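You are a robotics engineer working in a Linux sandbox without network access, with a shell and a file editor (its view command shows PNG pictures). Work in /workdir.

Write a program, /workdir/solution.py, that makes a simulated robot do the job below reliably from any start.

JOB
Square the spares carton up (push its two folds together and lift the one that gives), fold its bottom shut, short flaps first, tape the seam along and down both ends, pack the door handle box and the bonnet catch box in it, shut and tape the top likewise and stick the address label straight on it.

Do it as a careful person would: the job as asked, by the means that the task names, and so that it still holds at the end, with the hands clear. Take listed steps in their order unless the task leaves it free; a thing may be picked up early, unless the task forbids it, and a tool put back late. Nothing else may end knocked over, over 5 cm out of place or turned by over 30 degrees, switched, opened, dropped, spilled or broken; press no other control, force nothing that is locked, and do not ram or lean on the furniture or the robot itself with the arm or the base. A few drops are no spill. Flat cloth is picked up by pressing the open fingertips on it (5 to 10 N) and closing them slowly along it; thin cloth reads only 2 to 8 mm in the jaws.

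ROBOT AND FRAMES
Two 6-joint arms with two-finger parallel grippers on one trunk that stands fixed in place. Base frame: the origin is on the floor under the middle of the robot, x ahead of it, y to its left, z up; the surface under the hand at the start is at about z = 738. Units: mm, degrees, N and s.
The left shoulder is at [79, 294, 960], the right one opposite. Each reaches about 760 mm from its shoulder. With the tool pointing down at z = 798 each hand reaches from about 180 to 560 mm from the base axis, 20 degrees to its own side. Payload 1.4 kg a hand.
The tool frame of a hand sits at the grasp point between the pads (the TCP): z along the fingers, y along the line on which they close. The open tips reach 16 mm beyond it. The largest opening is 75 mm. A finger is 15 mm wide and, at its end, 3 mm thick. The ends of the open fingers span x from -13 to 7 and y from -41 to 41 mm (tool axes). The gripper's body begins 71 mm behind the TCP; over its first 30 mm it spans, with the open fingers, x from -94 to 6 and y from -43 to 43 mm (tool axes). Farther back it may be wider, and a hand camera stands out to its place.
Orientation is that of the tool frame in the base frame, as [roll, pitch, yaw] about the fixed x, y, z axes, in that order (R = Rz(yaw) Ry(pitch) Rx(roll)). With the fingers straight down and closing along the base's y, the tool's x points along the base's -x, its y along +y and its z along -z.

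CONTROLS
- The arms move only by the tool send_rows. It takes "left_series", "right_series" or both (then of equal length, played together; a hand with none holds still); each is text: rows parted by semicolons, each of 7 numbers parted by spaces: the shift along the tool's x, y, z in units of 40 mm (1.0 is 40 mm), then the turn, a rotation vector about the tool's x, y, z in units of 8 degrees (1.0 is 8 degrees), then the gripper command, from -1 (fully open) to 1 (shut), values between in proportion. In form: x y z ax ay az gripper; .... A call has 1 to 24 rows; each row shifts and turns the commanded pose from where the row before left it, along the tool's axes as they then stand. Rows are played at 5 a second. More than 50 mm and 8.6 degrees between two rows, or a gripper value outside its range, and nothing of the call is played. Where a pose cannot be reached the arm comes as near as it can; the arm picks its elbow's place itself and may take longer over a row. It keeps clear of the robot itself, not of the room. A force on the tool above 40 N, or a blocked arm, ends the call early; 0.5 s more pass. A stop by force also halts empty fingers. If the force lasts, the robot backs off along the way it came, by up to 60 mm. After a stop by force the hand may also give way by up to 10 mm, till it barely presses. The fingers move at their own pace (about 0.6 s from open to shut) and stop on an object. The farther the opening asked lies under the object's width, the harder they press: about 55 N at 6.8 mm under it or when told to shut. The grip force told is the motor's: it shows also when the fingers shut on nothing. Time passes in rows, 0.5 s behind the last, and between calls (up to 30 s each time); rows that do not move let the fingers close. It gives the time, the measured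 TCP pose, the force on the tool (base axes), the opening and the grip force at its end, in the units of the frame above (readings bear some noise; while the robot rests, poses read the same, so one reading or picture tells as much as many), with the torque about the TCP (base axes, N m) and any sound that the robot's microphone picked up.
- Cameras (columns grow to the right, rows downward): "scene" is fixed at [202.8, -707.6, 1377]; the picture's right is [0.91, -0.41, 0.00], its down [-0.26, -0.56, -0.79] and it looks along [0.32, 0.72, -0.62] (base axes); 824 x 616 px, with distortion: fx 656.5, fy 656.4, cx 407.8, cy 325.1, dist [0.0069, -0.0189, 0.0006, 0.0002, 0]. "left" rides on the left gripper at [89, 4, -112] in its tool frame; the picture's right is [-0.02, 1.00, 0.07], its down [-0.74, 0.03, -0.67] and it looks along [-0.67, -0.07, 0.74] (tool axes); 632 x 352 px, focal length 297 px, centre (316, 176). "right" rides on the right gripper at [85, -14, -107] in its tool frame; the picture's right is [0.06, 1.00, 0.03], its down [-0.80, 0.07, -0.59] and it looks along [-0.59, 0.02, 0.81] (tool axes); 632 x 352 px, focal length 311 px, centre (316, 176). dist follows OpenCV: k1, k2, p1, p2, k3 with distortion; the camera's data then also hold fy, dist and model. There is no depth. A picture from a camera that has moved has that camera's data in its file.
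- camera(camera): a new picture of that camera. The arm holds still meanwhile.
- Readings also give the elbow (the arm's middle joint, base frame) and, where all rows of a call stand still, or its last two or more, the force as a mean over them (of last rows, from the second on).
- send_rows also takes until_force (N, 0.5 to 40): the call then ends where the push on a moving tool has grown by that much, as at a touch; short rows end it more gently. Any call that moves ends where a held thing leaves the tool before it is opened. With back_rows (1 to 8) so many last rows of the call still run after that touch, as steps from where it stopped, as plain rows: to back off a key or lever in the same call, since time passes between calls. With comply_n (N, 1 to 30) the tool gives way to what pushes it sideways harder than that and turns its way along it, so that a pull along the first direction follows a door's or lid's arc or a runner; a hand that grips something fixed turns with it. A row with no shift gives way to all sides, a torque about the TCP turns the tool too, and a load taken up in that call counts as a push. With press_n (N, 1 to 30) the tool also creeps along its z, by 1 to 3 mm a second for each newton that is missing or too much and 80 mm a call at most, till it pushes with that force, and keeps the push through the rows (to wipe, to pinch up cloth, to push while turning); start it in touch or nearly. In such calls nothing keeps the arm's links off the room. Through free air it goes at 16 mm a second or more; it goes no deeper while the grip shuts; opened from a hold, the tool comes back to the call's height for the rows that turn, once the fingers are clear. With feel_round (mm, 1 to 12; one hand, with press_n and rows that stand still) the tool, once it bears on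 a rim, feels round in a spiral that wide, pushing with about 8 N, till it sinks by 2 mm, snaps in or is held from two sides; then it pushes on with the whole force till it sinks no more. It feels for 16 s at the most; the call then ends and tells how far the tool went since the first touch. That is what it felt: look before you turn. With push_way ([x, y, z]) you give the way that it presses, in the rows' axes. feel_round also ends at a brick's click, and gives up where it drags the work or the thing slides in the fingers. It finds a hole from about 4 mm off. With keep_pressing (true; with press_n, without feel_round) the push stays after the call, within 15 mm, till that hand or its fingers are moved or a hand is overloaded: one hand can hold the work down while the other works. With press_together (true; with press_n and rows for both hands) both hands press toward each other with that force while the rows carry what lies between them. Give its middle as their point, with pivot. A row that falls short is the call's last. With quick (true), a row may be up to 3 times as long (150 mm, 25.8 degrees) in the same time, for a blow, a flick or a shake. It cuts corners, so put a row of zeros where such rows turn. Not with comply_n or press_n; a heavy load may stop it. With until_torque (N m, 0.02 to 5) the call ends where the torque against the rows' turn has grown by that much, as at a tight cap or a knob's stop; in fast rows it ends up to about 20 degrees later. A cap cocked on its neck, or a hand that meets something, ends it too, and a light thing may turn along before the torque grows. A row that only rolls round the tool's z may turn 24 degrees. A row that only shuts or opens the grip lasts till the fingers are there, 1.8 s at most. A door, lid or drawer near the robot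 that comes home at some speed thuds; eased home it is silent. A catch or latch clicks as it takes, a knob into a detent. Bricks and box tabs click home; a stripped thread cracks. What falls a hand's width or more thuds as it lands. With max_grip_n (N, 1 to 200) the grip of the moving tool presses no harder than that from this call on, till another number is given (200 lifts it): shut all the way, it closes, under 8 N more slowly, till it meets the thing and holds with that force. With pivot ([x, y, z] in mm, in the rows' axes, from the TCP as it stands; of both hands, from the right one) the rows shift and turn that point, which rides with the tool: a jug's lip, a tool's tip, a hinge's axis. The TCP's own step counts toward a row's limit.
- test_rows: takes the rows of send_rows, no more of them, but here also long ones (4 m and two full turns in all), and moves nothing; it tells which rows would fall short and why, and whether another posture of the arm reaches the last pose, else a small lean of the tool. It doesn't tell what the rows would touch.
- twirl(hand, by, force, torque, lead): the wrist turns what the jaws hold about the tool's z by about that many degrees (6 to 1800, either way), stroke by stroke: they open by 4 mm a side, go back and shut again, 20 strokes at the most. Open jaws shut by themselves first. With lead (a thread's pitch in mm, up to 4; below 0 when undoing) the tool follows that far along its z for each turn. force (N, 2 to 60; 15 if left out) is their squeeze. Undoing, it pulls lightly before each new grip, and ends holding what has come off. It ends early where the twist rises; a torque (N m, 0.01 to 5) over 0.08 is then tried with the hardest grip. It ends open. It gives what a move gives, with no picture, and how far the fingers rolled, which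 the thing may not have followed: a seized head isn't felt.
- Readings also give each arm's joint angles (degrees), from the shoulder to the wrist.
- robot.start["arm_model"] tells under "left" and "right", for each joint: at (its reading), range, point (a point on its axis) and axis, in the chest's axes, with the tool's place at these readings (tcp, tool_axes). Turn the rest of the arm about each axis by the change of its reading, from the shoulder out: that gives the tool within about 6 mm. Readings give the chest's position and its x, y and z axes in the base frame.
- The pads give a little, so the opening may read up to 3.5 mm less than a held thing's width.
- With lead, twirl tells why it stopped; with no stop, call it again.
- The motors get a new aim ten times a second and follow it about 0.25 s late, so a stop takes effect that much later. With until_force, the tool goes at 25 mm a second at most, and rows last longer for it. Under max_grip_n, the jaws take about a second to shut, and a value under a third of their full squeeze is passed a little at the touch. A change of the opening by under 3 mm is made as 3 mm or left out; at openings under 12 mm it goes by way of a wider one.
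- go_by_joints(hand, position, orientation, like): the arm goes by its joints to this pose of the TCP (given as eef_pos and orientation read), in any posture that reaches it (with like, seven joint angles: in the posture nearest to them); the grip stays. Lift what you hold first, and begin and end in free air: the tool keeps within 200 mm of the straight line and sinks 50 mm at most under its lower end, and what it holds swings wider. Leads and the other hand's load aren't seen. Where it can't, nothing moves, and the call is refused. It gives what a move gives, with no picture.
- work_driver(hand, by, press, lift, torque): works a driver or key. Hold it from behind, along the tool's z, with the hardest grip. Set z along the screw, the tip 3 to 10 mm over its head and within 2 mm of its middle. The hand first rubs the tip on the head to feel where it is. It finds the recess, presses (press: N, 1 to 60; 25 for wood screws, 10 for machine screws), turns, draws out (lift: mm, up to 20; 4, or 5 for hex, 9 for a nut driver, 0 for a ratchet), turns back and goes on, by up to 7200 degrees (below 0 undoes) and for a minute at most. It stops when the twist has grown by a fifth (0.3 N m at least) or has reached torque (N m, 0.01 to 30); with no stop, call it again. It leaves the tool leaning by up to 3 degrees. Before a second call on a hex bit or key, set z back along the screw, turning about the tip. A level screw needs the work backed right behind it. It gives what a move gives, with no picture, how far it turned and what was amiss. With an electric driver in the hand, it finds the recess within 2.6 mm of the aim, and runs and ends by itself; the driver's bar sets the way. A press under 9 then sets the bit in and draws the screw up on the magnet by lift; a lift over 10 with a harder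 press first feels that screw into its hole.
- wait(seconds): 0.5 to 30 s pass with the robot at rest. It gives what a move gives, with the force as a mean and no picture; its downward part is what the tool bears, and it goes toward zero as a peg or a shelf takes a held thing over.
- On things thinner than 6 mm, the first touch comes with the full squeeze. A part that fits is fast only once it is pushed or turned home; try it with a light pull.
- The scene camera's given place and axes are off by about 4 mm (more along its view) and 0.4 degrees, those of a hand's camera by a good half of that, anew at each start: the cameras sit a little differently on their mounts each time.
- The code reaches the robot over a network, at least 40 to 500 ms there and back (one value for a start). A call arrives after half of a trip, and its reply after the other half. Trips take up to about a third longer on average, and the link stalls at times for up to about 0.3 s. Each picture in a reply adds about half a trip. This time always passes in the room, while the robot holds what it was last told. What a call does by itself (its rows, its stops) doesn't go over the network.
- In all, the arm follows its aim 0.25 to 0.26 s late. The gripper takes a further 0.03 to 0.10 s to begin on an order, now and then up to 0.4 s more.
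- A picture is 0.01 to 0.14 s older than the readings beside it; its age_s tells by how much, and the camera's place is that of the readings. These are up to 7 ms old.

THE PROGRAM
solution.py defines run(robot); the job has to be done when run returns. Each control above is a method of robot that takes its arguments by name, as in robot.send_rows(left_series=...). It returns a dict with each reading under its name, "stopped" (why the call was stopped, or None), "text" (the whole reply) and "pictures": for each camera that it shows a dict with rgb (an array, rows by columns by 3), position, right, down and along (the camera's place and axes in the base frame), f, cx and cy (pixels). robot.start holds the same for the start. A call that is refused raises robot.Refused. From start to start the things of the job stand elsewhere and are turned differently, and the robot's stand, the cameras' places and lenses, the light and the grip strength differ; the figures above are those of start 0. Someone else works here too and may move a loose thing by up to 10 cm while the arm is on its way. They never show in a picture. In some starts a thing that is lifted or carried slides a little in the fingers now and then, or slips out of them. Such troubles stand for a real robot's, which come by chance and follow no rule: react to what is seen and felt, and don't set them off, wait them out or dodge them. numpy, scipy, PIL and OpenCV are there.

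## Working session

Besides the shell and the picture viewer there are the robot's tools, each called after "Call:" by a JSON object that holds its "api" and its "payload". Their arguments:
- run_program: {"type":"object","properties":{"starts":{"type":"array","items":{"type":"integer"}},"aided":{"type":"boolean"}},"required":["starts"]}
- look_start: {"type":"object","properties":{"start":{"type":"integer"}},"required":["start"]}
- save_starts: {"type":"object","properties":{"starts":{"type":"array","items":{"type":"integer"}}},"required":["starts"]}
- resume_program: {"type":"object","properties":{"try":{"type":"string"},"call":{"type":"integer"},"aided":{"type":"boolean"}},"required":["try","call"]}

Start 0 reads:
clock: 0.0
left_eef_pos: [337.8, 204.3, 951.4]
left_orientation: [-179.7, -0.1, -180.0]
left_force: [0.0, -0.8, -0.4]
left_moment: [0.02, -0.01, 0.02]
left_width: 75.0
left_grasp_force: 0.1
left_joint angles: [16.4, 14.1, 0.0, 95.2, 70.7, 89.6, 16.4]
left_elbow: [141.1, 276.1, 1216.0]
right_eef_pos: [321.1, -86.8, 952.9]
right_orientation: [180.0, -0.3, -179.9]
right_force: [-0.3, -0.3, 0.2]
right_moment: [-0.01, 0.03, -0.01]
right_width: 75.0
right_grasp_force: 0.1
right_joint angles: [34.9, 22.6, 0.0, 83.7, 74.0, 89.8, 34.8]
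right_elbow: [159.0, -231.0, 1204.0]
chest position: [-0.0, 0.0, 960.0]
chest axes: [[1.0, 0.0, 0.0], [0.0, 1.0, 0.0], [0.0, 0.0, 1.0]]
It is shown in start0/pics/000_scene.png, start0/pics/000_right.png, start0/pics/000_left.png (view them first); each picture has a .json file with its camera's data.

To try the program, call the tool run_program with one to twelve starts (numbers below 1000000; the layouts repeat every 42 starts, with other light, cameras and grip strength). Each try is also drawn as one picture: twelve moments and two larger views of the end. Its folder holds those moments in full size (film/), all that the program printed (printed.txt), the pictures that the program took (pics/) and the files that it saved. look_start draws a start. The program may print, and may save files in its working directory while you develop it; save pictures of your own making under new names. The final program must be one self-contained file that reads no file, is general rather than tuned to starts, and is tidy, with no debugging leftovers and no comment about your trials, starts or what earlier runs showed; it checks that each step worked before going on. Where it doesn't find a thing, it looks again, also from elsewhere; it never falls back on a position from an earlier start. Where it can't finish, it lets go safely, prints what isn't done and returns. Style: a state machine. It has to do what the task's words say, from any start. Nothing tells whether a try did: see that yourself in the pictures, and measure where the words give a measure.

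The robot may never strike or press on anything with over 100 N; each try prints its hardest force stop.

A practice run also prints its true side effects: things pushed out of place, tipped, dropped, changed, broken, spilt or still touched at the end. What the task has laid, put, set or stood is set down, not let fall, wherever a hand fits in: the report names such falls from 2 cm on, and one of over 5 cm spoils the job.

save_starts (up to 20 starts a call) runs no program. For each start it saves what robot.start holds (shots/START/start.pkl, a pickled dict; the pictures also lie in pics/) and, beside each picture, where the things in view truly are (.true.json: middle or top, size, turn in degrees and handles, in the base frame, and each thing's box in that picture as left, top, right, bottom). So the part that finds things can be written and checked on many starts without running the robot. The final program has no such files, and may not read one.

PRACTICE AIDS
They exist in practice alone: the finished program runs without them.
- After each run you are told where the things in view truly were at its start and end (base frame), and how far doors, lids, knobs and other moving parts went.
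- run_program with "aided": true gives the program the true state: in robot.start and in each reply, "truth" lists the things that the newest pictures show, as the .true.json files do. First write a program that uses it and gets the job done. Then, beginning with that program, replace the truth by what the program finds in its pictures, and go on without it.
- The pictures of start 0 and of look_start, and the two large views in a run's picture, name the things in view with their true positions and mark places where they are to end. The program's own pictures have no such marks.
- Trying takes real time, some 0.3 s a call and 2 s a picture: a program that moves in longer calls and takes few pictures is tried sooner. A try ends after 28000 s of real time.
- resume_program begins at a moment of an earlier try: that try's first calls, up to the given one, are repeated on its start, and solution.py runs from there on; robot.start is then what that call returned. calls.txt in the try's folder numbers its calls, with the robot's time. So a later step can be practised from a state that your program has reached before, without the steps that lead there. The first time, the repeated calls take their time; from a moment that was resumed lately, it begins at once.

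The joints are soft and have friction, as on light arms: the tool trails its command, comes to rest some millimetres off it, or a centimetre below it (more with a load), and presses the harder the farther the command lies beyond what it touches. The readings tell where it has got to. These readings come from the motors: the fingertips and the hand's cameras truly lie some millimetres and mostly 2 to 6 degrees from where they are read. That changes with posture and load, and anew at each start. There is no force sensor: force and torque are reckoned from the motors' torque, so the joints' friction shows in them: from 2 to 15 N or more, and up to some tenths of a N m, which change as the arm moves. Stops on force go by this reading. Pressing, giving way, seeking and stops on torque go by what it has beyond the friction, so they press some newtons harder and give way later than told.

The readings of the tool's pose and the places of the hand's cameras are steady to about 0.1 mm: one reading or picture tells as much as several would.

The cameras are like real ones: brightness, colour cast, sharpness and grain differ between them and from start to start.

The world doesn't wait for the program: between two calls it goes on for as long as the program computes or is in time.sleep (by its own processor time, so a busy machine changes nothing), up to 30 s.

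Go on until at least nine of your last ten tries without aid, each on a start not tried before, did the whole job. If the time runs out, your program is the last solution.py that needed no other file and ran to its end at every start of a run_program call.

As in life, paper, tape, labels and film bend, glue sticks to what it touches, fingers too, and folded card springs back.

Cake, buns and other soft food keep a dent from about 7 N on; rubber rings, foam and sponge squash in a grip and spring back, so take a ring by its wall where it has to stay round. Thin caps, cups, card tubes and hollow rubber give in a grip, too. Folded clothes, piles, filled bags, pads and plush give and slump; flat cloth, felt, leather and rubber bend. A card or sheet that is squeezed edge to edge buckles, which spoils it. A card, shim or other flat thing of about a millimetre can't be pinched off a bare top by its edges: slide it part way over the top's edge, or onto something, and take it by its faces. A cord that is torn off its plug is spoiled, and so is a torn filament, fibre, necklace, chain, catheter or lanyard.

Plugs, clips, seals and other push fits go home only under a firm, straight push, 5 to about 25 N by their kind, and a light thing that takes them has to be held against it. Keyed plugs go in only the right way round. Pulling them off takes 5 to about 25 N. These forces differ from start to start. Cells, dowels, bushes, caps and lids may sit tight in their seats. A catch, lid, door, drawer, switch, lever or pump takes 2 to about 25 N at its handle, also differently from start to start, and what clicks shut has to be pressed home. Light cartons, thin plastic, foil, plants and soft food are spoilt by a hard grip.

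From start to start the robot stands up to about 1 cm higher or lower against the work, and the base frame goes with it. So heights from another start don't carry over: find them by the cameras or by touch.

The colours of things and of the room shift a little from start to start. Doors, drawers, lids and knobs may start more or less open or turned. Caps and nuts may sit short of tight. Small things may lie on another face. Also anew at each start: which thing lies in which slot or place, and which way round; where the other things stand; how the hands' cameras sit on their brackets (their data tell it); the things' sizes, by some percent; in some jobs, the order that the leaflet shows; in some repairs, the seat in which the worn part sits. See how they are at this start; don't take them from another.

```bash
cd /workdir && ls -laR . | head -50 && cat start0/pics/*.json && nproc && free -g
```

```text
.:
total 16
drwxr-xr-x  4 agent agent 4096 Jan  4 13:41 .
drwxr-xr-x 22 root  root  4096 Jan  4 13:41 ..
drwxr-xr-x  2 agent agent 4096 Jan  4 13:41 pics
drwxr-xr-x  3 agent agent 4096 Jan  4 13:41 start0

./pics:
total 8
drwxr-xr-x 2 agent agent 4096 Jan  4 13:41 .
drwxr-xr-x 4 agent agent 4096 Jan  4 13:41 ..

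./start0:
total 12
drwxr-xr-x 3 agent agent 4096 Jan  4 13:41 .
drwxr-xr-x 4 agent agent 4096 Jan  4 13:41 ..
drwxr-xr-x 2 agent agent 4096 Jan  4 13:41 pics

./start0/pics:
total 1400
drwxr-xr-x 2 agent agent   4096 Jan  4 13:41 .
drwxr-xr-x 3 agent agent   4096 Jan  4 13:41 ..
-rw-r--r-- 1 agent agent    196 Jan  1  1970 000_left.json
-rw-r--r-- 1 agent agent 301216 Jan  1  1970 000_left.png
-rw-r--r-- 1 agent agent    197 Jan  1  1970 000_right.json
-rw-r--r-- 1 agent agent 340768 Jan  1  1970 000_right.png
-rw-r--r-- 1 agent agent    273 Jan  1  1970 000_scene.json
-rw-r--r-- 1 agent agent 764561 Jan  1  1970 000_scene.png
{"position": [249.1, 208.2, 1062.7], "right": [0.0239, 0.9965, -0.0809], "down": [0.7442, 0.0363, 0.667], "along": [0.6675, -0.0762, -0.7407], "f": 297.3, "cx": 316.0, "cy": 176.0, "age_s": 0.028}{"position": [235.2, -102.1, 1060.4], "right": [-0.064, 0.9976, -0.0257], "down": [0.8059, 0.0669, 0.5884], "along": [0.5887, 0.0169, -0.8082], "f": 310.7, "cx": 316.0, "cy": 176.0, "age_s": 0.037}{"position": [202.8, -707.6, 1377.0], "right": [0.9109, -0.4127, 0.0], "down": [-0.255, -0.5629, -0.7862], "along": [0.3245, 0.7161, -0.618], "f": 656.5, "cx": 407.8, "cy": 325.1, "fy": 656.4, "dist": [0.0069, -0.0189, 0.0006, 0.0002, 0], "model": "radial", "age_s": 0.043}2
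               total        used        free      shared  buff/cache   available
Mem:               3           0           3           0           0           3
Swap:              0           0           0
```

View /workdir/start0/pics/000_scene.png

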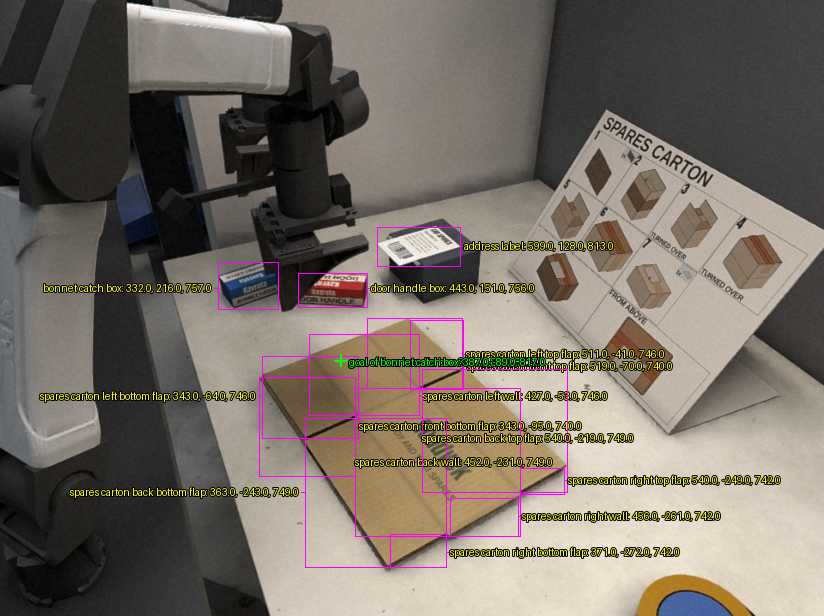

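View /workdir/start0/pics/000_right.png

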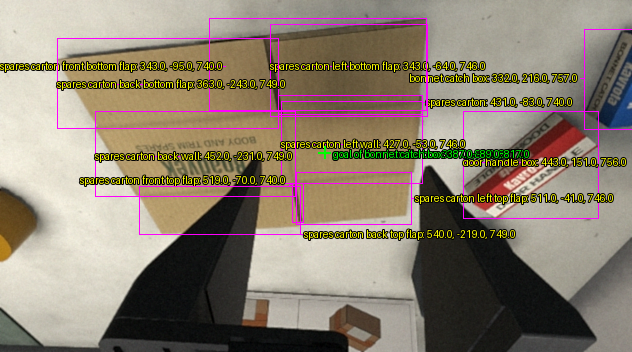

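View /workdir/start0/pics/000_left.png

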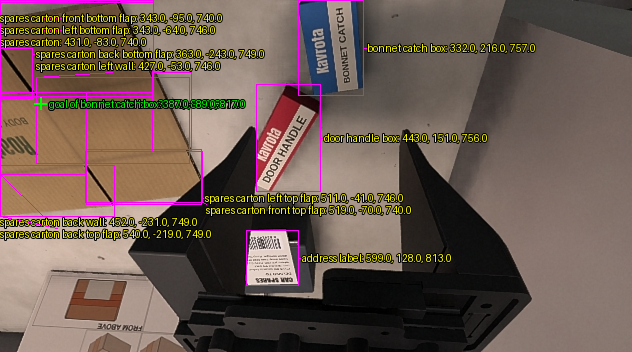

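Call:
{"api": "save_starts", "payload": {"starts": [0,1,2,3,4,5,6,7,8,9,10,11,12,13,14,15,16,17,18,19]}}

```text
shots/0: start.pkl, pics/000_scene.true.json, pics/000_right.true.json, pics/000_left.true.json
shots/1: start.pkl, pics/000_scene.true.json, pics/000_right.true.json, pics/000_left.true.json
shots/2: start.pkl, pics/000_scene.true.json, pics/000_right.true.json, pics/000_left.true.json
shots/3: start.pkl, pics/000_scene.true.json, pics/000_right.true.json, pics/000_left.true.json
shots/4: start.pkl, pics/000_scene.true.json, pics/000_right.true.json, pics/000_left.true.json
shots/5: start.pkl, pics/000_scene.true.json, pics/000_right.true.json, pics/000_left.true.json
shots/6: start.pkl, pics/000_scene.true.json, pics/000_right.true.json, pics/000_left.true.json
shots/7: start.pkl, pics/000_scene.true.json, pics/000_right.true.json, pics/000_left.true.json
shots/8: start.pkl, pics/000_scene.true.json, pics/000_right.true.json, pics/000_left.true.json
shots/9: start.pkl, pics/000_scene.true.json, pics/000_right.true.json, pics/000_left.true.json
shots/10: start.pkl, pics/000_scene.true.json, pics/000_right.true.json, pics/000_left.true.json
shots/11: start.pkl, pics/000_scene.true.json, pics/000_right.true.json, pics/000_left.true.json
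shots/12: start.pkl, pics/000_scene.true.json, pics/000_right.true.json, pics/000_left.true.json
shots/13: start.pkl, pics/000_scene.true.json, pics/000_right.true.json, pics/000_left.true.json
shots/14: start.pkl, pics/000_scene.true.json, pics/000_right.true.json, pics/000_left.true.json
shots/15: start.pkl, pics/000_scene.true.json, pics/000_right.true.json, pics/000_left.true.json
shots/16: start.pkl, pics/000_scene.true.json, pics/000_right.true.json, pics/000_left.true.json
shots/17: start.pkl, pics/000_scene.true.json, pics/000_right.true.json, pics/000_left.true.json
shots/18: start.pkl, pics/000_scene.true.json, pics/000_right.true.json, pics/000_left.true.json
shots/19: start.pkl, pics/000_scene.true.json, pics/000_right.true.json, pics/000_left.true.json
```

Call:
{"api": "look_start", "payload": {"start": 1}}

```text
clock: 0.0
left_eef_pos: [336.3, 500.0, 952.3]
left_orientation: [179.9, -0.1, -179.9]
left_force: [0.4, -0.8, 0.0]
left_moment: [0.01, 0.01, 0.02]
left_width: 74.9
left_grasp_force: 0.2
left_joint angles: [-31.9, 23.6, 0.0, 82.3, 74.2, 90.2, -31.8]
left_elbow: [167.2, 366.0, 1202.0]
right_eef_pos: [289.1, -268.8, 953.5]
right_orientation: [179.7, 0.1, 179.9]
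right_force: [0.3, -0.3, 0.5]
right_moment: [0.02, 0.0, 0.0]
right_width: 74.9
right_grasp_force: 0.1
right_joint angles: [6.4, 0.9, 0.0, 109.7, 69.2, 89.7, 6.5]
right_elbow: [83.9, -297.0, 1223.8]
chest position: [0.1, 0.1, 960.0]
chest axes: [[1.0, -0.0002, 0.0], [0.0002, 1.0, 0.0], [0.0, 0.0, 1.0]]
pictures: runs/002_start1/pics/000_scene.png, runs/002_start1/pics/000_right.png, runs/002_start1/pics/000_left.png
```

```bash
cd /workdir && ls shots/0/pics && python3 -c "
import json,pickle
for c in ['scene','right','left']:
    d=json.load(open(f'shots/0/pics/000_{c}.true.json'))
    print(c, type(d))
    if isinstance(d,dict):
        for k,v in d.items():
            if isinstance(v,list):
                for x in v: print(' ',k,x)
            else: print(k,v)
    else:
        for x in d: print(x)
s=pickle.load(open('shots/0/start.pkl','rb'))
for k,v in s.items():
    if k!='pictures': print(k,repr(v))
print({k:(v if k!='rgb' else v.shape) for k,v in s['pictures']['scene'].items()})
"; python3 -V; pip list 2>/dev/null
```

```text
000_left.json
000_left.png
000_left.true.json
000_right.json
000_right.png
000_right.true.json
000_scene.json
000_scene.png
000_scene.true.json
scene <class 'dict'>
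time_s 0.0
  things {'name': 'spares carton', 'centre': [431.0, -83.0, 740.0], 'size': [210.0, 101.0, 4.0], 'yaw': -82.0, 'tilt': 0, 'foot_top_z': [738.0, 742.0]}
  things {'name': 'door handle box', 'centre': [443.0, 151.0, 756.0], 'size': [128.0, 44.0, 35.0], 'yaw': 150.0, 'tilt': 0, 'foot_top_z': [738.0, 773.0], 'box': [298, 273, 367, 307]}
  things {'name': 'spares carton inside', 'top': [387.0, -89.0, 817.0], 'size': [198.0, 138.0], 'yaw': -82.0}
  things {'name': 'bonnet catch box', 'centre': [332.0, 216.0, 757.0], 'size': [83.0, 51.0, 37.0], 'yaw': -171.0, 'tilt': 0, 'foot_top_z': [738.0, 775.0], 'box': [218, 262, 278, 309]}
  things {'name': 'address label', 'centre': [599.0, 128.0, 813.0], 'size': [76.0, 114.0, 0.0], 'yaw': -85.0, 'tilt': 0, 'foot_top_z': [813.0, 814.0], 'box': [377, 227, 460, 266]}
  things {'name': 'spares carton left bottom flap', 'centre': [343.0, -64.0, 746.0], 'handles': [[317.0, -92.0, 747.0]], 'moves': 'turns', 'axis': [0.14, -0.99, 0.03], 'pivot': [381.0, -59.0, 746.0], 'now': 0.0, 'shut_open': [90.0, 0.0], 'box': [262, 356, 358, 438]}
  things {'name': 'spares carton front bottom flap', 'centre': [343.0, -95.0, 740.0], 'handles': [[309.0, -65.0, 740.0]], 'moves': 'turns', 'axis': [-0.14, 0.99, 0.0], 'pivot': [381.0, -89.0, 740.0], 'now': 0.0, 'shut_open': [90.0, 0.0], 'box': [259, 377, 355, 476]}
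  things {'name': 'spares carton left wall', 'centre': [427.0, -53.0, 746.0], 'moves': 'turns', 'axis': [-0.99, -0.14, 0.0], 'pivot': [437.0, -127.0, 747.0], 'now': 2.0, 'shut_open': [90.0, 0.0], 'box': [309, 334, 419, 415]}
  things {'name': 'spares carton back bottom flap', 'centre': [363.0, -243.0, 749.0], 'handles': [[339.0, -281.0, 749.0]], 'moves': 'turns', 'axis': [0.14, -0.99, 0.0], 'pivot': [401.0, -238.0, 749.0], 'now': 0.0, 'shut_open': [90.0, 0.0], 'box': [305, 418, 446, 567]}
  things {'name': 'spares carton back wall', 'centre': [452.0, -231.0, 749.0], 'moves': 'turns', 'axis': [-0.99, -0.14, 0.0], 'pivot': [466.0, -335.0, 747.0], 'now': 178.0, 'shut_open': [90.0, 0.0], 'box': [355, 388, 520, 536]}
  things {'name': 'spares carton left top flap', 'centre': [511.0, -41.0, 746.0], 'handles': [[541.0, -37.0, 746.0]], 'moves': 'turns', 'axis': [-0.14, 0.99, -0.03], 'pivot': [473.0, -46.0, 746.0], 'now': 0.0, 'shut_open': [90.0, 0.0], 'box': [367, 318, 462, 388]}
  things {'name': 'spares carton right bottom flap', 'centre': [371.0, -272.0, 742.0], 'handles': [[339.0, -253.0, 742.0]], 'moves': 'turns', 'axis': [-0.14, 0.99, -0.03], 'pivot': [409.0, -267.0, 742.0], 'now': -0.0, 'shut_open': [90.0, 0.0], 'box': [390, 534, 446, 567]}
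  things {'name': 'spares carton front top flap', 'centre': [519.0, -70.0, 740.0], 'handles': [[549.0, -66.0, 740.0]], 'moves': 'turns', 'axis': [0.14, -0.99, 0.0], 'pivot': [481.0, -76.0, 740.0], 'now': 0.0, 'shut_open': [90.0, 0.0], 'box': [410, 320, 463, 389]}
  things {'name': 'spares carton right wall', 'centre': [456.0, -261.0, 742.0], 'moves': 'turns', 'axis': [-0.99, -0.14, 0.0], 'pivot': [445.0, -187.0, 742.0], 'now': 2.0, 'shut_open': [90.0, 0.0], 'box': [450, 498, 518, 536]}
  things {'name': 'spares carton back top flap', 'centre': [540.0, -219.0, 749.0], 'handles': [[569.0, -215.0, 749.0]], 'moves': 'turns', 'axis': [-0.14, 0.99, 0.0], 'pivot': [502.0, -224.0, 749.0], 'now': 0.0, 'shut_open': [90.0, 0.0], 'box': [422, 369, 567, 492]}
  things {'name': 'spares carton right top flap', 'centre': [540.0, -249.0, 742.0], 'handles': [[569.0, -245.0, 742.0]], 'moves': 'turns', 'axis': [0.14, -0.99, 0.03], 'pivot': [502.0, -254.0, 742.0], 'now': -0.0, 'shut_open': [90.0, 0.0], 'box': [520, 468, 564, 494]}
right <class 'dict'>
time_s 0.0
  things {'name': 'spares carton', 'centre': [431.0, -83.0, 740.0], 'size': [210.0, 101.0, 4.0], 'yaw': -82.0, 'tilt': 0, 'foot_top_z': [738.0, 742.0], 'box': [278, 95, 422, 114]}
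  things {'name': 'door handle box', 'centre': [443.0, 151.0, 756.0], 'size': [128.0, 44.0, 35.0], 'yaw': 150.0, 'tilt': 0, 'foot_top_z': [738.0, 773.0], 'box': [463, 111, 598, 218]}
  things {'name': 'spares carton inside', 'top': [387.0, -89.0, 817.0], 'size': [198.0, 138.0], 'yaw': -82.0}
  things {'name': 'bonnet catch box', 'centre': [332.0, 216.0, 757.0], 'size': [83.0, 51.0, 37.0], 'yaw': -171.0, 'tilt': 0, 'foot_top_z': [738.0, 775.0], 'box': [584, 29, 632, 129]}
  things {'name': 'address label', 'centre': [599.0, 128.0, 813.0], 'size': [76.0, 114.0, 0.0], 'yaw': -85.0, 'tilt': 0, 'foot_top_z': [813.0, 814.0]}
  things {'name': 'spares carton left bottom flap', 'centre': [343.0, -64.0, 746.0], 'handles': [[317.0, -92.0, 747.0]], 'moves': 'turns', 'axis': [0.14, -0.99, 0.03], 'pivot': [381.0, -59.0, 746.0], 'now': 0.0, 'shut_open': [90.0, 0.0], 'box': [270, 24, 427, 116]}
  things {'name': 'spares carton front bottom flap', 'centre': [343.0, -95.0, 740.0], 'handles': [[309.0, -65.0, 740.0]], 'moves': 'turns', 'axis': [-0.14, 0.99, 0.0], 'pivot': [381.0, -89.0, 740.0], 'now': 0.0, 'shut_open': [90.0, 0.0], 'box': [209, 18, 426, 110]}
  things {'name': 'spares carton left wall', 'centre': [427.0, -53.0, 746.0], 'moves': 'turns', 'axis': [-0.99, -0.14, 0.0], 'pivot': [437.0, -127.0, 747.0], 'now': 2.0, 'shut_open': [90.0, 0.0], 'box': [281, 101, 422, 183]}
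  things {'name': 'spares carton back bottom flap', 'centre': [363.0, -243.0, 749.0], 'handles': [[339.0, -281.0, 749.0]], 'moves': 'turns', 'axis': [0.14, -0.99, 0.0], 'pivot': [401.0, -238.0, 749.0], 'now': 0.0, 'shut_open': [90.0, 0.0], 'box': [57, 38, 278, 128]}
  things {'name': 'spares carton back wall', 'centre': [452.0, -231.0, 749.0], 'moves': 'turns', 'axis': [-0.99, -0.14, 0.0], 'pivot': [466.0, -335.0, 747.0], 'now': 178.0, 'shut_open': [90.0, 0.0], 'box': [95, 111, 295, 196]}
  things {'name': 'spares carton left top flap', 'centre': [511.0, -41.0, 746.0], 'handles': [[541.0, -37.0, 746.0]], 'moves': 'turns', 'axis': [-0.14, 0.99, -0.03], 'pivot': [473.0, -46.0, 746.0], 'now': 0.0, 'shut_open': [90.0, 0.0], 'box': [296, 172, 411, 224]}
  things {'name': 'spares carton right bottom flap', 'centre': [371.0, -272.0, 742.0], 'handles': [[339.0, -253.0, 742.0]], 'moves': 'turns', 'axis': [-0.14, 0.99, -0.03], 'pivot': [409.0, -267.0, 742.0], 'now': -0.0, 'shut_open': [90.0, 0.0]}
  things {'name': 'spares carton front top flap', 'centre': [519.0, -70.0, 740.0], 'handles': [[549.0, -66.0, 740.0]], 'moves': 'turns', 'axis': [0.14, -0.99, 0.0], 'pivot': [481.0, -76.0, 740.0], 'now': 0.0, 'shut_open': [90.0, 0.0], 'box': [292, 183, 303, 222]}
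  things {'name': 'spares carton right wall', 'centre': [456.0, -261.0, 742.0], 'moves': 'turns', 'axis': [-0.99, -0.14, 0.0], 'pivot': [445.0, -187.0, 742.0], 'now': 2.0, 'shut_open': [90.0, 0.0]}
  things {'name': 'spares carton back top flap', 'centre': [540.0, -219.0, 749.0], 'handles': [[569.0, -215.0, 749.0]], 'moves': 'turns', 'axis': [-0.14, 0.99, 0.0], 'pivot': [502.0, -224.0, 749.0], 'now': 0.0, 'shut_open': [90.0, 0.0], 'box': [139, 186, 300, 234]}
  things {'name': 'spares carton right top flap', 'centre': [540.0, -249.0, 742.0], 'handles': [[569.0, -245.0, 742.0]], 'moves': 'turns', 'axis': [0.14, -0.99, 0.03], 'pivot': [502.0, -254.0, 742.0], 'now': -0.0, 'shut_open': [90.0, 0.0]}
left <class 'dict'>
time_s 0.0
  things {'name': 'spares carton', 'centre': [431.0, -83.0, 740.0], 'size': [210.0, 101.0, 4.0], 'yaw': -82.0, 'tilt': 0, 'foot_top_z': [738.0, 742.0], 'box': [152, 72, 191, 151]}
  things {'name': 'door handle box', 'centre': [443.0, 151.0, 756.0], 'size': [128.0, 44.0, 35.0], 'yaw': 150.0, 'tilt': 0, 'foot_top_z': [738.0, 773.0], 'box': [256, 84, 320, 191]}
  things {'name': 'spares carton inside', 'top': [387.0, -89.0, 817.0], 'size': [198.0, 138.0], 'yaw': -82.0}
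  things {'name': 'bonnet catch box', 'centre': [332.0, 216.0, 757.0], 'size': [83.0, 51.0, 37.0], 'yaw': -171.0, 'tilt': 0, 'foot_top_z': [738.0, 775.0], 'box': [298, 0, 363, 95]}
  things {'name': 'address label', 'centre': [599.0, 128.0, 813.0], 'size': [76.0, 114.0, 0.0], 'yaw': -85.0, 'tilt': 0, 'foot_top_z': [813.0, 814.0], 'box': [246, 230, 298, 285]}
  things {'name': 'spares carton left bottom flap', 'centre': [343.0, -64.0, 746.0], 'handles': [[317.0, -92.0, 747.0]], 'moves': 'turns', 'axis': [0.14, -0.99, 0.03], 'pivot': [381.0, -59.0, 746.0], 'now': 0.0, 'shut_open': [90.0, 0.0], 'box': [0, 2, 153, 96]}
  things {'name': 'spares carton front bottom flap', 'centre': [343.0, -95.0, 740.0], 'handles': [[309.0, -65.0, 740.0]], 'moves': 'turns', 'axis': [-0.14, 0.99, 0.0], 'pivot': [381.0, -89.0, 740.0], 'now': 0.0, 'shut_open': [90.0, 0.0], 'box': [0, 0, 153, 92]}
  things {'name': 'spares carton left wall', 'centre': [427.0, -53.0, 746.0], 'moves': 'turns', 'axis': [-0.99, -0.14, 0.0], 'pivot': [437.0, -127.0, 747.0], 'now': 2.0, 'shut_open': [90.0, 0.0], 'box': [36, 77, 189, 163]}
  things {'name': 'spares carton back bottom flap', 'centre': [363.0, -243.0, 749.0], 'handles': [[339.0, -281.0, 749.0]], 'moves': 'turns', 'axis': [0.14, -0.99, 0.0], 'pivot': [401.0, -238.0, 749.0], 'now': 0.0, 'shut_open': [90.0, 0.0], 'box': [0, 48, 32, 98]}
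  things {'name': 'spares carton back wall', 'centre': [452.0, -231.0, 749.0], 'moves': 'turns', 'axis': [-0.99, -0.14, 0.0], 'pivot': [466.0, -335.0, 747.0], 'now': 178.0, 'shut_open': [90.0, 0.0], 'box': [0, 92, 86, 174]}
  things {'name': 'spares carton left top flap', 'centre': [511.0, -41.0, 746.0], 'handles': [[541.0, -37.0, 746.0]], 'moves': 'turns', 'axis': [-0.14, 0.99, -0.03], 'pivot': [473.0, -46.0, 746.0], 'now': 0.0, 'shut_open': [90.0, 0.0], 'box': [86, 149, 201, 204]}
  things {'name': 'spares carton right bottom flap', 'centre': [371.0, -272.0, 742.0], 'handles': [[339.0, -253.0, 742.0]], 'moves': 'turns', 'axis': [-0.14, 0.99, -0.03], 'pivot': [409.0, -267.0, 742.0], 'now': -0.0, 'shut_open': [90.0, 0.0]}
  things {'name': 'spares carton front top flap', 'centre': [519.0, -70.0, 740.0], 'handles': [[549.0, -66.0, 740.0]], 'moves': 'turns', 'axis': [0.14, -0.99, 0.0], 'pivot': [481.0, -76.0, 740.0], 'now': 0.0, 'shut_open': [90.0, 0.0], 'box': [85, 151, 202, 202]}
  things {'name': 'spares carton right wall', 'centre': [456.0, -261.0, 742.0], 'moves': 'turns', 'axis': [-0.99, -0.14, 0.0], 'pivot': [445.0, -187.0, 742.0], 'now': 2.0, 'shut_open': [90.0, 0.0]}
  things {'name': 'spares carton back top flap', 'centre': [540.0, -219.0, 749.0], 'handles': [[569.0, -215.0, 749.0]], 'moves': 'turns', 'axis': [-0.14, 0.99, 0.0], 'pivot': [502.0, -224.0, 749.0], 'now': 0.0, 'shut_open': [90.0, 0.0], 'box': [0, 165, 114, 216]}
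  things {'name': 'spares carton right top flap', 'centre': [540.0, -249.0, 742.0], 'handles': [[569.0, -245.0, 742.0]], 'moves': 'turns', 'axis': [0.14, -0.99, 0.03], 'pivot': [502.0, -254.0, 742.0], 'now': -0.0, 'shut_open': [90.0, 0.0]}
stopped None
text 'clock: 0.0\nleft_eef_pos: [337.8, 204.3, 951.4]\nleft_orientation: [-179.7, -0.1, -180.0]\nleft_force: [0.0, -0.8, -0.4]\nleft_moment: [0.02, -0.01, 0.02]\nleft_width: 75.0\nleft_grasp_force: 0.1\nleft_joint angles: [16.4, 14.1, 0.0, 95.2, 70.7, 89.6, 16.4]\nleft_elbow: [141.1, 276.1, 1216.0]\nright_eef_pos: [321.1, -86.8, 952.9]\nright_orientation: [180.0, -0.3, -179.9]\nright_force: [-0.3, -0.3, 0.2]\nright_moment: [-0.01, 0.03, -0.01]\nright_width: 75.0\nright_grasp_force: 0.1\nright_joint angles: [34.9, 22.6, 0.0, 83.7, 74.0, 89.8, 34.8]\nright_elbow: [159.0, -231.0, 1204.0]\nchest position: [-0.0, 0.0, 960.0]\nchest axes: [[1.0, 0.0, 0.0], [0.0, 1.0, 0.0], [0.0, 0.0, 1.0]]'
clock 0.0
left_eef_pos [337.8, 204.3, 951.4]
left_orientation [-179.7, -0.1, -180.0]
left_force [0.0, -0.8, -0.4]
left_moment [0.02, -0.01, 0.02]
left_width 75.0
left_grasp_force 0.1
left_joint angles [16.4, 14.1, 0.0, 95.2, 70.7, 89.6, 16.4]
left_elbow [141.1, 276.1, 1216.0]
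right_eef_pos [321.1, -86.8, 952.9]
right_orientation [180.0, -0.3, -179.9]
right_force [-0.3, -0.3, 0.2]
right_moment [-0.01, 0.03, -0.01]
right_width 75.0
right_grasp_force 0.1
right_joint angles [34.9, 22.6, 0.0, 83.7, 74.0, 89.8, 34.8]
right_elbow [159.0, -231.0, 1204.0]
chest position [-0.0, 0.0, 960.0]
chest axes [[1.0, 0.0, 0.0], [0.0, 1.0, 0.0], [0.0, 0.0, 1.0]]
arm_model {'left': {'at': [16.4, 14.14, 0.0, 95.17, 70.67, 89.65, 16.4], 'range': [[-148.0, 173.0], [-88.0, 118.0], [0.0, 0.0], [2.0, 175.0], [-88.0, 88.0], [2.0, 178.0], [-118.0, 118.0]], 'point': [[60.0, 300.0, -40.9], [79.2, 294.3, 0.0], [79.2, 294.3, 0.0], [141.0, 276.1, 256.0], [381.9, 205.2, 231.6], [419.8, 194.1, 157.7], [381.9, 205.0, 122.3]], 'axis': [[0.0, 0.0, -1.0], [0.2824, 0.9593, 0.0], [0.0, 0.0, 0.0], [0.2824, 0.9593, 0.0], [0.2824, 0.9593, 0.0], [0.9593, -0.2824, 0.0004], [0.0014, 0.006, 1.0]], 'slides': [False, False, False, False, False, False, False], 'tcp': [337.7, 204.2, -8.6], 'tool_axes': [[-1.0, 0.0, 0.0014], [0.0, 1.0, -0.006], [-0.0014, -0.006, -1.0]]}, 'right': {'at': [34.87, 22.56, 0.0, 83.65, 74.04, 89.82, 34.78], 'range': [[-148.0, 173.0], [-88.0, 118.0], [0.0, 0.0], [2.0, 175.0], [-88.0, 88.0], [2.0, 178.0], [-118.0, 118.0]], 'point': [[60.0, -300.0, -40.9], [76.4, -288.5, 0.0], [76.4, -288.5, 0.0], [159.5, -230.6, 243.8], [366.3, -86.5, 233.0], [398.4, -64.2, 158.8], [365.8, -86.8, 123.7]], 'axis': [[0.0, 0.0, 1.0], [-0.5717, 0.8204, 0.0], [0.0, 0.0, 0.0], [-0.5717, 0.8204, 0.0], [-0.5717, 0.8204, 0.0], [-0.8204, -0.5717, 0.0044], [-0.0054, 0.0, -1.0]], 'slides': [False, False, False, False, False, False, False], 'tcp': [321.1, -86.8, -7.1], 'tool_axes': [[-1.0, -0.0017, 0.0054], [-0.0017, 1.0, 0.0], [-0.0054, 0.0, -1.0]]}}
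{'position': array([ 202.8, -707.6, 1377. ]), 'right': array([ 0.9109, -0.4127,  0.    ]), 'down': array([-0.255 , -0.5629, -0.7862]), 'along': array([ 0.3245,  0.7161, -0.618 ]), 'f': 656.5, 'cx': 407.8, 'cy': 325.1, 'fy': 656.4, 'dist': array([ 0.0069, -0.0189,  0.0006,  0.0002,  0.    ]), 'model': 'radial', 'age_s': 0.043, 'rgb': (616, 824, 3)}
Python 3.13.15
```

View /workdir/runs/002_start1/pics/000_scene.png

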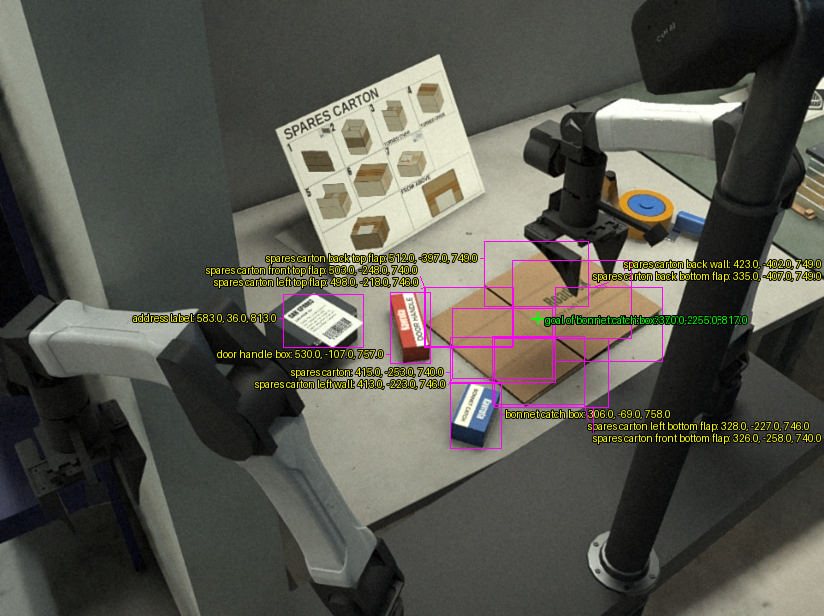

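Call:
{"api": "save_starts", "payload": {"starts": [20,21,22,23,24,25,26,27,28,29,30,31,32,33,34,35,36,37,38,39]}}

```text
shots/20: start.pkl, pics/000_scene.true.json, pics/000_right.true.json, pics/000_left.true.json
shots/21: start.pkl, pics/000_scene.true.json, pics/000_right.true.json, pics/000_left.true.json
shots/22: start.pkl, pics/000_scene.true.json, pics/000_right.true.json, pics/000_left.true.json
shots/23: start.pkl, pics/000_scene.true.json, pics/000_right.true.json, pics/000_left.true.json
shots/24: start.pkl, pics/000_scene.true.json, pics/000_right.true.json, pics/000_left.true.json
shots/25: start.pkl, pics/000_scene.true.json, pics/000_right.true.json, pics/000_left.true.json
shots/26: start.pkl, pics/000_scene.true.json, pics/000_right.true.json, pics/000_left.true.json
shots/27: start.pkl, pics/000_scene.true.json, pics/000_right.true.json, pics/000_left.true.json
shots/28: start.pkl, pics/000_scene.true.json, pics/000_right.true.json, pics/000_left.true.json
shots/29: start.pkl, pics/000_scene.true.json, pics/000_right.true.json, pics/000_left.true.json
shots/30: start.pkl, pics/000_scene.true.json, pics/000_right.true.json, pics/000_left.true.json
shots/31: start.pkl, pics/000_scene.true.json, pics/000_right.true.json, pics/000_left.true.json
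shots/32: start.pkl, pics/000_scene.true.json, pics/000_right.true.json, pics/000_left.true.json
shots/33: start.pkl, pics/000_scene.true.json, pics/000_right.true.json, pics/000_left.true.json
shots/34: start.pkl, pics/000_scene.true.json, pics/000_right.true.json, pics/000_left.true.json
shots/35: start.pkl, pics/000_scene.true.json, pics/000_right.true.json, pics/000_left.true.json
shots/36: start.pkl, pics/000_scene.true.json, pics/000_right.true.json, pics/000_left.true.json
shots/37: start.pkl, pics/000_scene.true.json, pics/000_right.true.json, pics/000_left.true.json
shots/38: start.pkl, pics/000_scene.true.json, pics/000_right.true.json, pics/000_left.true.json
shots/39: start.pkl, pics/000_scene.true.json, pics/000_right.true.json, pics/000_left.true.json
```

Call:
{"api": "save_starts", "payload": {"starts": [40,41,42,43,84,85]}}

```text
shots/40: start.pkl, pics/000_scene.true.json, pics/000_right.true.json, pics/000_left.true.json
shots/41: start.pkl, pics/000_scene.true.json, pics/000_right.true.json, pics/000_left.true.json
shots/42: start.pkl, pics/000_scene.true.json, pics/000_right.true.json, pics/000_left.true.json
shots/43: start.pkl, pics/000_scene.true.json, pics/000_right.true.json, pics/000_left.true.json
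shots/84: start.pkl, pics/000_scene.true.json, pics/000_right.true.json, pics/000_left.true.json
shots/85: start.pkl, pics/000_scene.true.json, pics/000_right.true.json, pics/000_left.true.json
```

```bash
cd /workdir && mkdir -p tools v && cat > tools/mont.py <<'E'
import sys,cv2,numpy as np
def mont(ims,cols,out,scale=1.0,labels=None):
    h=max(i.shape[0] for i in ims); w=max(i.shape[1] for i in ims)
    rows=(len(ims)+cols-1)//cols
    M=np.zeros((rows*h,cols*w,3),np.uint8)
    for k,i in enumerate(ims):
        i=i.copy()
        if labels: cv2.putText(i,str(labels[k]),(5,22),0,0.7,(0,255,255),2)
        M[(k//cols)*h:(k//cols)*h+i.shape[0],(k%cols)*w:(k%cols)*w+i.shape[1]]=i
    if scale!=1: M=cv2.resize(M,None,fx=scale,fy=scale,interpolation=cv2.INTER_AREA if scale<1 else cv2.INTER_CUBIC)
    cv2.imwrite(out,M)
if __name__=='__main__':
    out,cols,scale=sys.argv[1],int(sys.argv[2]),float(sys.argv[3])
    fs=sys.argv[4:]
    mont([cv2.imread(f) for f in fs],cols,out,scale,[f.split('/')[-1][:-4] for f in fs])
E
python3 - <<'E'
import sys; sys.path.insert(0,'tools')
from mont import *
import pickle,json
S=list(range(44))+[84,85]
for g in range(4):
    ss=S[g*12:(g+1)*12]
    ims=[pickle.load(open(f'shots/{s}/start.pkl','rb'))['pictures']['scene']['rgb'][:,:,::-1] for s in ss]
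    mont(ims,4,f'v/scenes{g}.png',0.6,ss)
for s in S:
    T={}
    for c in ['scene','right','left']:
        for t in json.load(open(f'shots/{s}/pics/000_{c}.true.json'))['things']: T[t['name']]=t
    st=pickle.load(open(f'shots/{s}/start.pkl','rb'))
    o=f"{s} cam{st['pictures']['scene']['position'].round().astype(int).tolist()} "
    for n,t in T.items():
        if 'flap' in n or 'wall' in n: continue
        o+=f"| {n.replace('spares ','')[:9]} {[int(x) for x in t.get('centre',t.get('top'))]} {[int(x) for x in t.get('size',[])]} {t.get('yaw',0):.0f}".replace(', ',',')
    print(o)
E
```

```text
0 cam[203, -708, 1377] | carton [431,-83,740] [210,101,4] -82| door hand [443,151,756] [128,44,35] 150| carton in [387,-89,817] [198,138] -82| bonnet ca [332,216,757] [83,51,37] -171| address l [599,128,813] [76,114,0] -85
1 cam[-338, 579, 1811] | carton [415,-253,740] [210,101,4] -87| door hand [530,-107,757] [136,47,38] -27| carton in [370,-255,817] [198,138] -87| bonnet ca [306,-69,758] [89,54,40] 122| address l [583,36,813] [76,114,0] -76
2 cam[114, -957, 1632] | door hand [420,116,763] [126,43,35] -123| carton in [448,-109,824] [198,138] -116| bonnet ca [358,243,764] [82,50,37] -147| address l [522,197,820] [76,114,0] -101| label fee [548,192,783] [120,118,75] -101
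3 cam[-180, -1064, 1983] | carton [381,-39,739] [210,101,4] -112| door hand [287,253,756] [137,47,38] 96| carton in [340,-22,816] [198,138] -112| bonnet ca [206,245,757] [90,55,40] 88| address l [490,152,812] [76,114,0] -86| label fee [516,154,775] [120,118,75] -86
4 cam[91, -1067, 1664] | carton [392,-265,735] [210,101,4] -12| door hand [471,-19,752] [131,45,36] -176| carton in [383,-308,812] [198,138] -12| bonnet ca [599,89,753] [86,52,38] -165| address l [611,-66,809] [76,114,0] -96| blue tape [438,-623,762] [307,125,58] 24| label fee [637,-68,771] [120,118,75] -96
5 cam[96, -678, 1441] | carton [501,-174,742] [210,101,4] -65| door hand [384,77,757] [121,42,33] 174| carton in [461,-192,819] [198,138] -65| bonnet ca [334,220,758] [79,48,35] 84| address l [542,123,816] [76,114,0] -60| label fee [565,136,778] [120,118,75] -60| blue tape [560,-498,769] [307,125,58] 24
6 cam[616, -833, 1426] | door hand [485,40,755] [136,47,38] 103| carton in [461,-149,815] [198,138] -117| bonnet ca [436,181,756] [89,54,40] -165| address l [593,119,812] [76,114,0] -71| label fee [618,127,774] [120,118,75] -71
7 cam[463, -740, 1463] | carton [390,-134,739] [210,101,4] -81| door hand [377,122,754] [121,42,34] -61| carton in [346,-141,816] [198,138] -81| bonnet ca [521,67,755] [79,49,36] -90| address l [630,76,813] [76,114,0] -94
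8 cam[232, -695, 1373] | carton [382,-57,733] [210,101,4] -81| door hand [348,180,748] [123,42,34] 104| carton in [338,-64,809] [198,138] -81| bonnet ca [240,270,749] [80,49,36] -123| address l [522,176,806] [76,114,0] -69
9 cam[254, -494, 1628] | carton [434,-2,744] [210,101,4] -66| door hand [412,299,760] [126,43,35] 9| carton in [393,-20,821] [198,138] -66| bonnet ca [356,184,761] [82,50,37] -30| address l [608,197,817] [76,114,0] -72| label fee [632,205,780] [120,118,75] -72
10 cam[-248, 136, 1518] | door hand [561,186,766] [137,47,38] 98| carton in [402,-194,825] [198,138] 111| bonnet ca [414,97,767] [90,55,40] -43| address l [650,-15,822] [76,114,0] -113| leaflet [522,-457,879] [420,193,265] -153| blue tape [124,-514,776] [307,125,58] -16
11 cam[230, -686, 1550] | carton [512,-81,738] [210,101,4] -85| door hand [367,89,754] [132,46,36] 142| carton in [467,-85,814] [198,138] -85| bonnet ca [349,217,755] [86,53,38] 108| address l [494,187,811] [76,114,0] -101| label fee [519,182,773] [120,118,75] -101
12 cam[-441, -284, 1775] | carton [335,-171,744] [210,101,4] -123| door hand [697,36,762] [138,48,38] -107| carton in [298,-147,821] [198,138] -123| bonnet ca [459,1,763] [90,55,40] 107| address l [679,-119,818] [76,114,0] -146| blue tape [188,-523,771] [307,125,58] -12| label fee [693,-141,780] [120,118,75] -146
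13 cam[3, -696, 1400] | carton [394,-155,740] [210,101,4] -100| door hand [347,103,755] [121,42,33] -130| carton in [350,-148,817] [198,138] -100| bonnet ca [358,258,756] [79,48,35] 29| address l [545,205,814] [76,114,0] -101| label fee [571,199,776] [120,118,75] -101
14 cam[298, -796, 1396] | carton [360,-65,744] [210,101,4] -68| door hand [329,299,759] [121,42,33] 77| carton in [319,-82,821] [198,138] -68| bonnet ca [350,182,760] [79,48,35] 107| address l [588,212,818] [76,114,0] -59
15 cam[100, -829, 1369] | carton [352,-223,740] [210,101,4] -49| door hand [286,11,756] [125,43,35] 59| carton in [318,-252,817] [198,138] -49| bonnet ca [400,125,757] [82,50,37] -49| address l [547,11,814] [76,114,0] -60| label fee [570,24,776] [120,118,75] -60| blue tape [474,-550,768] [307,125,58] 40
16 cam[276, -678, 1492] | carton [453,-25,739] [210,101,4] -117| door hand [454,204,756] [134,46,37] 168| carton in [413,-5,816] [198,138] -117| bonnet ca [611,-99,757] [87,53,39] -92| address l [631,85,813] [76,114,0] -97
17 cam[474, -537, 1663] | carton [470,-43,745] [210,101,4] -116| door hand [338,203,760] [124,43,34] 61| carton in [430,-23,822] [198,138] -116| bonnet ca [497,345,761] [81,50,36] 86| address l [573,209,818] [76,114,0] -85| label fee [599,211,781] [120,118,75] -85
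18 cam[345, -677, 1632] | carton [526,-188,735] [210,101,4] -79| door hand [514,55,751] [131,45,36] 153| carton in [483,-196,812] [198,138] -79| bonnet ca [508,160,752] [85,52,38] 130| address l [661,-8,809] [76,114,0] -60
19 cam[352, -710, 1440] | carton [495,-37,734] [210,101,4] -65| door hand [453,233,749] [124,43,34] 61| carton in [455,-55,810] [198,138] -65| bonnet ca [342,165,750] [81,49,36] -51| address l [630,209,807] [76,114,0] -54| label fee [651,225,769] [120,118,75] -54
20 cam[117, -635, 1486] | carton [343,-64,736] [210,101,4] -91| door hand [284,209,752] [128,44,35] 100| carton in [299,-64,812] [198,138] -91| bonnet ca [376,179,753] [84,51,37] -131| address l [523,217,809] [76,114,0] -80| label fee [549,221,771] [120,118,75] -80
21 cam[145, -733, 1476] | carton [451,-211,733] [210,101,4] -114| door hand [485,-17,751] [139,48,39] -180| carton in [410,-193,810] [198,138] -114| bonnet ca [384,107,752] [91,56,41] -93| address l [511,122,807] [76,114,0] -108| label fee [536,114,769] [120,118,75] -108
22 cam[411, 1051, 2116] | carton [455,-87,749] [210,101,4] -133| door hand [623,43,767] [137,47,38] -91| carton in [422,-57,826] [198,138] -133| bonnet ca [582,195,768] [90,55,40] 133| address l [711,-58,823] [76,114,0] -138| blue tape [208,-503,777] [307,125,58] 48
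23 cam[-580, -994, 1866] | carton [484,-283,740] [210,101,4] -92| door hand [355,29,755] [124,43,34] -70| carton in [439,-281,817] [198,138] -92| bonnet ca [345,176,756] [81,49,36] 180| address l [557,5,813] [76,114,0] -80| label fee [583,10,776] [120,118,75] -80
24 cam[-408, -1064, 1861] | door hand [381,267,754] [125,43,35] 107| carton in [418,-65,815] [198,138] -151| bonnet ca [560,260,755] [82,50,36] -30| address l [518,147,812] [76,114,0] -94| label fee [544,145,774] [120,118,75] -94| blue tape [428,-488,766] [307,125,58] 39
25 cam[534, 727, 1401] | carton [373,-157,750] [210,101,4] -147| door hand [602,-17,765] [123,42,34] -104| carton in [348,-120,827] [198,138] -147| bonnet ca [467,-14,766] [80,49,36] 84| address l [707,-90,823] [76,114,0] -165| blue tape [162,-501,777] [307,125,58] -6| leaflet [637,-472,881] [420,193,265] -143
26 cam[159, -794, 1391] | carton [400,-149,733] [210,101,4] -84| door hand [311,22,749] [132,46,37] 136| carton in [356,-153,809] [198,138] -84| bonnet ca [276,156,750] [86,53,39] -13| address l [514,130,806] [76,114,0] -84| label fee [540,133,768] [120,118,75] -84
27 cam[-180, -1306, 1945] | carton [409,-136,738] [210,101,4] -81| door hand [459,19,754] [130,45,36] -9| carton in [365,-143,815] [198,138] -81| bonnet ca [452,177,755] [85,52,38] 0| address l [614,37,811] [76,114,0] -63
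28 cam[402, -797, 1381] | carton [465,-106,736] [210,101,4] -96| door hand [334,94,752] [131,46,36] 86| carton in [420,-102,812] [198,138] -96| bonnet ca [388,248,753] [86,53,38] -118| address l [568,185,809] [76,114,0] -83| label fee [594,188,771] [120,118,75] -83
29 cam[149, -763, 1442] | carton [326,-188,742] [210,101,4] -64| door hand [408,31,756] [120,42,33] -130| carton in [286,-207,818] [198,138] -64| bonnet ca [286,97,757] [79,48,35] 154| address l [510,161,815] [76,114,0] -93
30 cam[440, -580, 1619] | carton [365,-22,737] [210,101,4] -88| door hand [362,138,753] [126,44,35] -166| carton in [320,-24,814] [198,138] -88| bonnet ca [337,298,754] [82,50,37] -60| address l [538,256,811] [76,114,0] -83
31 cam[-81, 819, 1902] | carton [367,-145,746] [210,101,4] -108| door hand [414,86,762] [124,43,34] 167| carton in [325,-131,823] [198,138] -108| bonnet ca [492,202,763] [81,50,36] 78| address l [615,139,820] [76,114,0] -111
32 cam[74, -1093, 2207] | carton [393,-232,738] [210,101,4] -87| door hand [332,131,755] [134,46,37] 173| carton in [348,-234,815] [198,138] -87| bonnet ca [245,-16,756] [87,53,39] -163| address l [511,152,812] [76,114,0] -60
33 cam[76, 579, 1650] | carton [436,-344,741] [210,101,4] -112| door hand [466,-35,756] [123,43,34] 105| carton in [394,-327,817] [198,138] -112| bonnet ca [356,-81,757] [80,49,36] -127| address l [592,-21,814] [76,114,0] -120| leaflet [728,-367,872] [420,193,265] -104| blue tape [507,-679,768] [307,125,58] -11
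34 cam[689, 535, 1472] | carton [364,-157,740] [210,101,4] -143| door hand [522,183,755] [125,43,35] 47| carton in [337,-121,816] [198,138] -143| bonnet ca [598,-122,756] [82,50,37] -47| address l [628,52,813] [76,114,0] -158| label fee [638,28,775] [120,118,75] -158| leaflet [664,-312,871] [420,193,265] -135
35 cam[11, -833, 1401] | carton [370,-164,736] [210,101,4] -93| door hand [392,69,753] [135,47,37] 153| carton in [325,-161,812] [198,138] -93| bonnet ca [337,173,754] [88,54,40] 166| address l [580,85,809] [76,114,0] -92
36 cam[-129, -1619, 2269] | door hand [485,3,752] [122,42,34] 151| carton in [426,-181,814] [198,138] -83| bonnet ca [525,115,753] [80,49,36] 4| address l [671,-60,810] [76,114,0] -69| label fee [695,-51,773] [120,118,75] -69
37 cam[259, -893, 1861] | carton [394,-71,737] [210,101,4] -96| door hand [381,189,753] [125,43,35] 134| carton in [349,-66,814] [198,138] -96| bonnet ca [317,99,754] [82,50,37] -169| address l [521,107,811] [76,114,0] -103
38 cam[265, -589, 1508] | carton [351,-170,732] [210,101,4] -3| door hand [375,302,748] [126,44,35] -5| carton in [348,-215,809] [198,138] -3| bonnet ca [298,134,749] [83,51,37] -161| address l [508,198,806] [76,114,0] -99| label fee [534,194,768] [120,118,75] -99
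39 cam[575, 583, 1500] | carton [478,-73,746] [210,101,4] -153| door hand [545,137,761] [124,43,34] 102| carton in [458,-34,823] [198,138] -153| bonnet ca [678,88,762] [81,50,36] -180| address l [708,-50,819] [76,114,0] -126| blue tape [306,-498,773] [307,125,58] -21
40 cam[438, -741, 1545] | carton [492,-204,741] [210,101,4] -76| door hand [453,-4,756] [127,44,35] -89| carton in [449,-215,817] [198,138] -76| bonnet ca [418,168,757] [83,51,37] -55| address l [612,80,814] [76,114,0] -84| label fee [638,83,776] [120,118,75] -84
41 cam[578, 809, 1653] | carton [376,-118,733] [210,101,4] -97| door hand [449,54,749] [130,45,36] -47| carton in [332,-112,810] [198,138] -97| bonnet ca [501,201,750] [85,52,38] 159| address l [656,40,806] [76,114,0] -142| label fee [672,20,769] [120,118,75] -142
42 cam[210, -732, 1336] | carton [431,-83,740] [210,101,4] -82| door hand [444,151,756] [128,44,35] 150| carton in [387,-89,817] [198,138] -82| bonnet ca [332,216,757] [83,51,37] -171| address l [599,128,813] [76,114,0] -85| label fee [625,130,776] [120,118,75] -85
43 cam[156, -1220, 2125] | carton [415,-253,740] [210,101,4] -87| door hand [530,-107,757] [136,47,38] -27| carton in [370,-255,817] [198,138] -87| bonnet ca [306,-69,758] [89,54,40] 122| address l [583,36,813] [76,114,0] -76| label fee [608,42,776] [120,118,75] -76
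84 cam[146, -589, 1485] | carton [431,-83,740] [210,101,4] -82| door hand [444,151,756] [128,44,35] 150| carton in [387,-89,817] [198,138] -82| bonnet ca [332,216,757] [83,51,37] -171| address l [599,128,813] [76,114,0] -85
85 cam[325, -838, 1479] | carton [415,-253,740] [210,101,4] -87| door hand [530,-107,757] [136,47,38] -27| carton in [370,-255,817] [198,138] -87| bonnet ca [306,-69,758] [89,54,40] 122| address l [583,36,813] [76,114,0] -76
```

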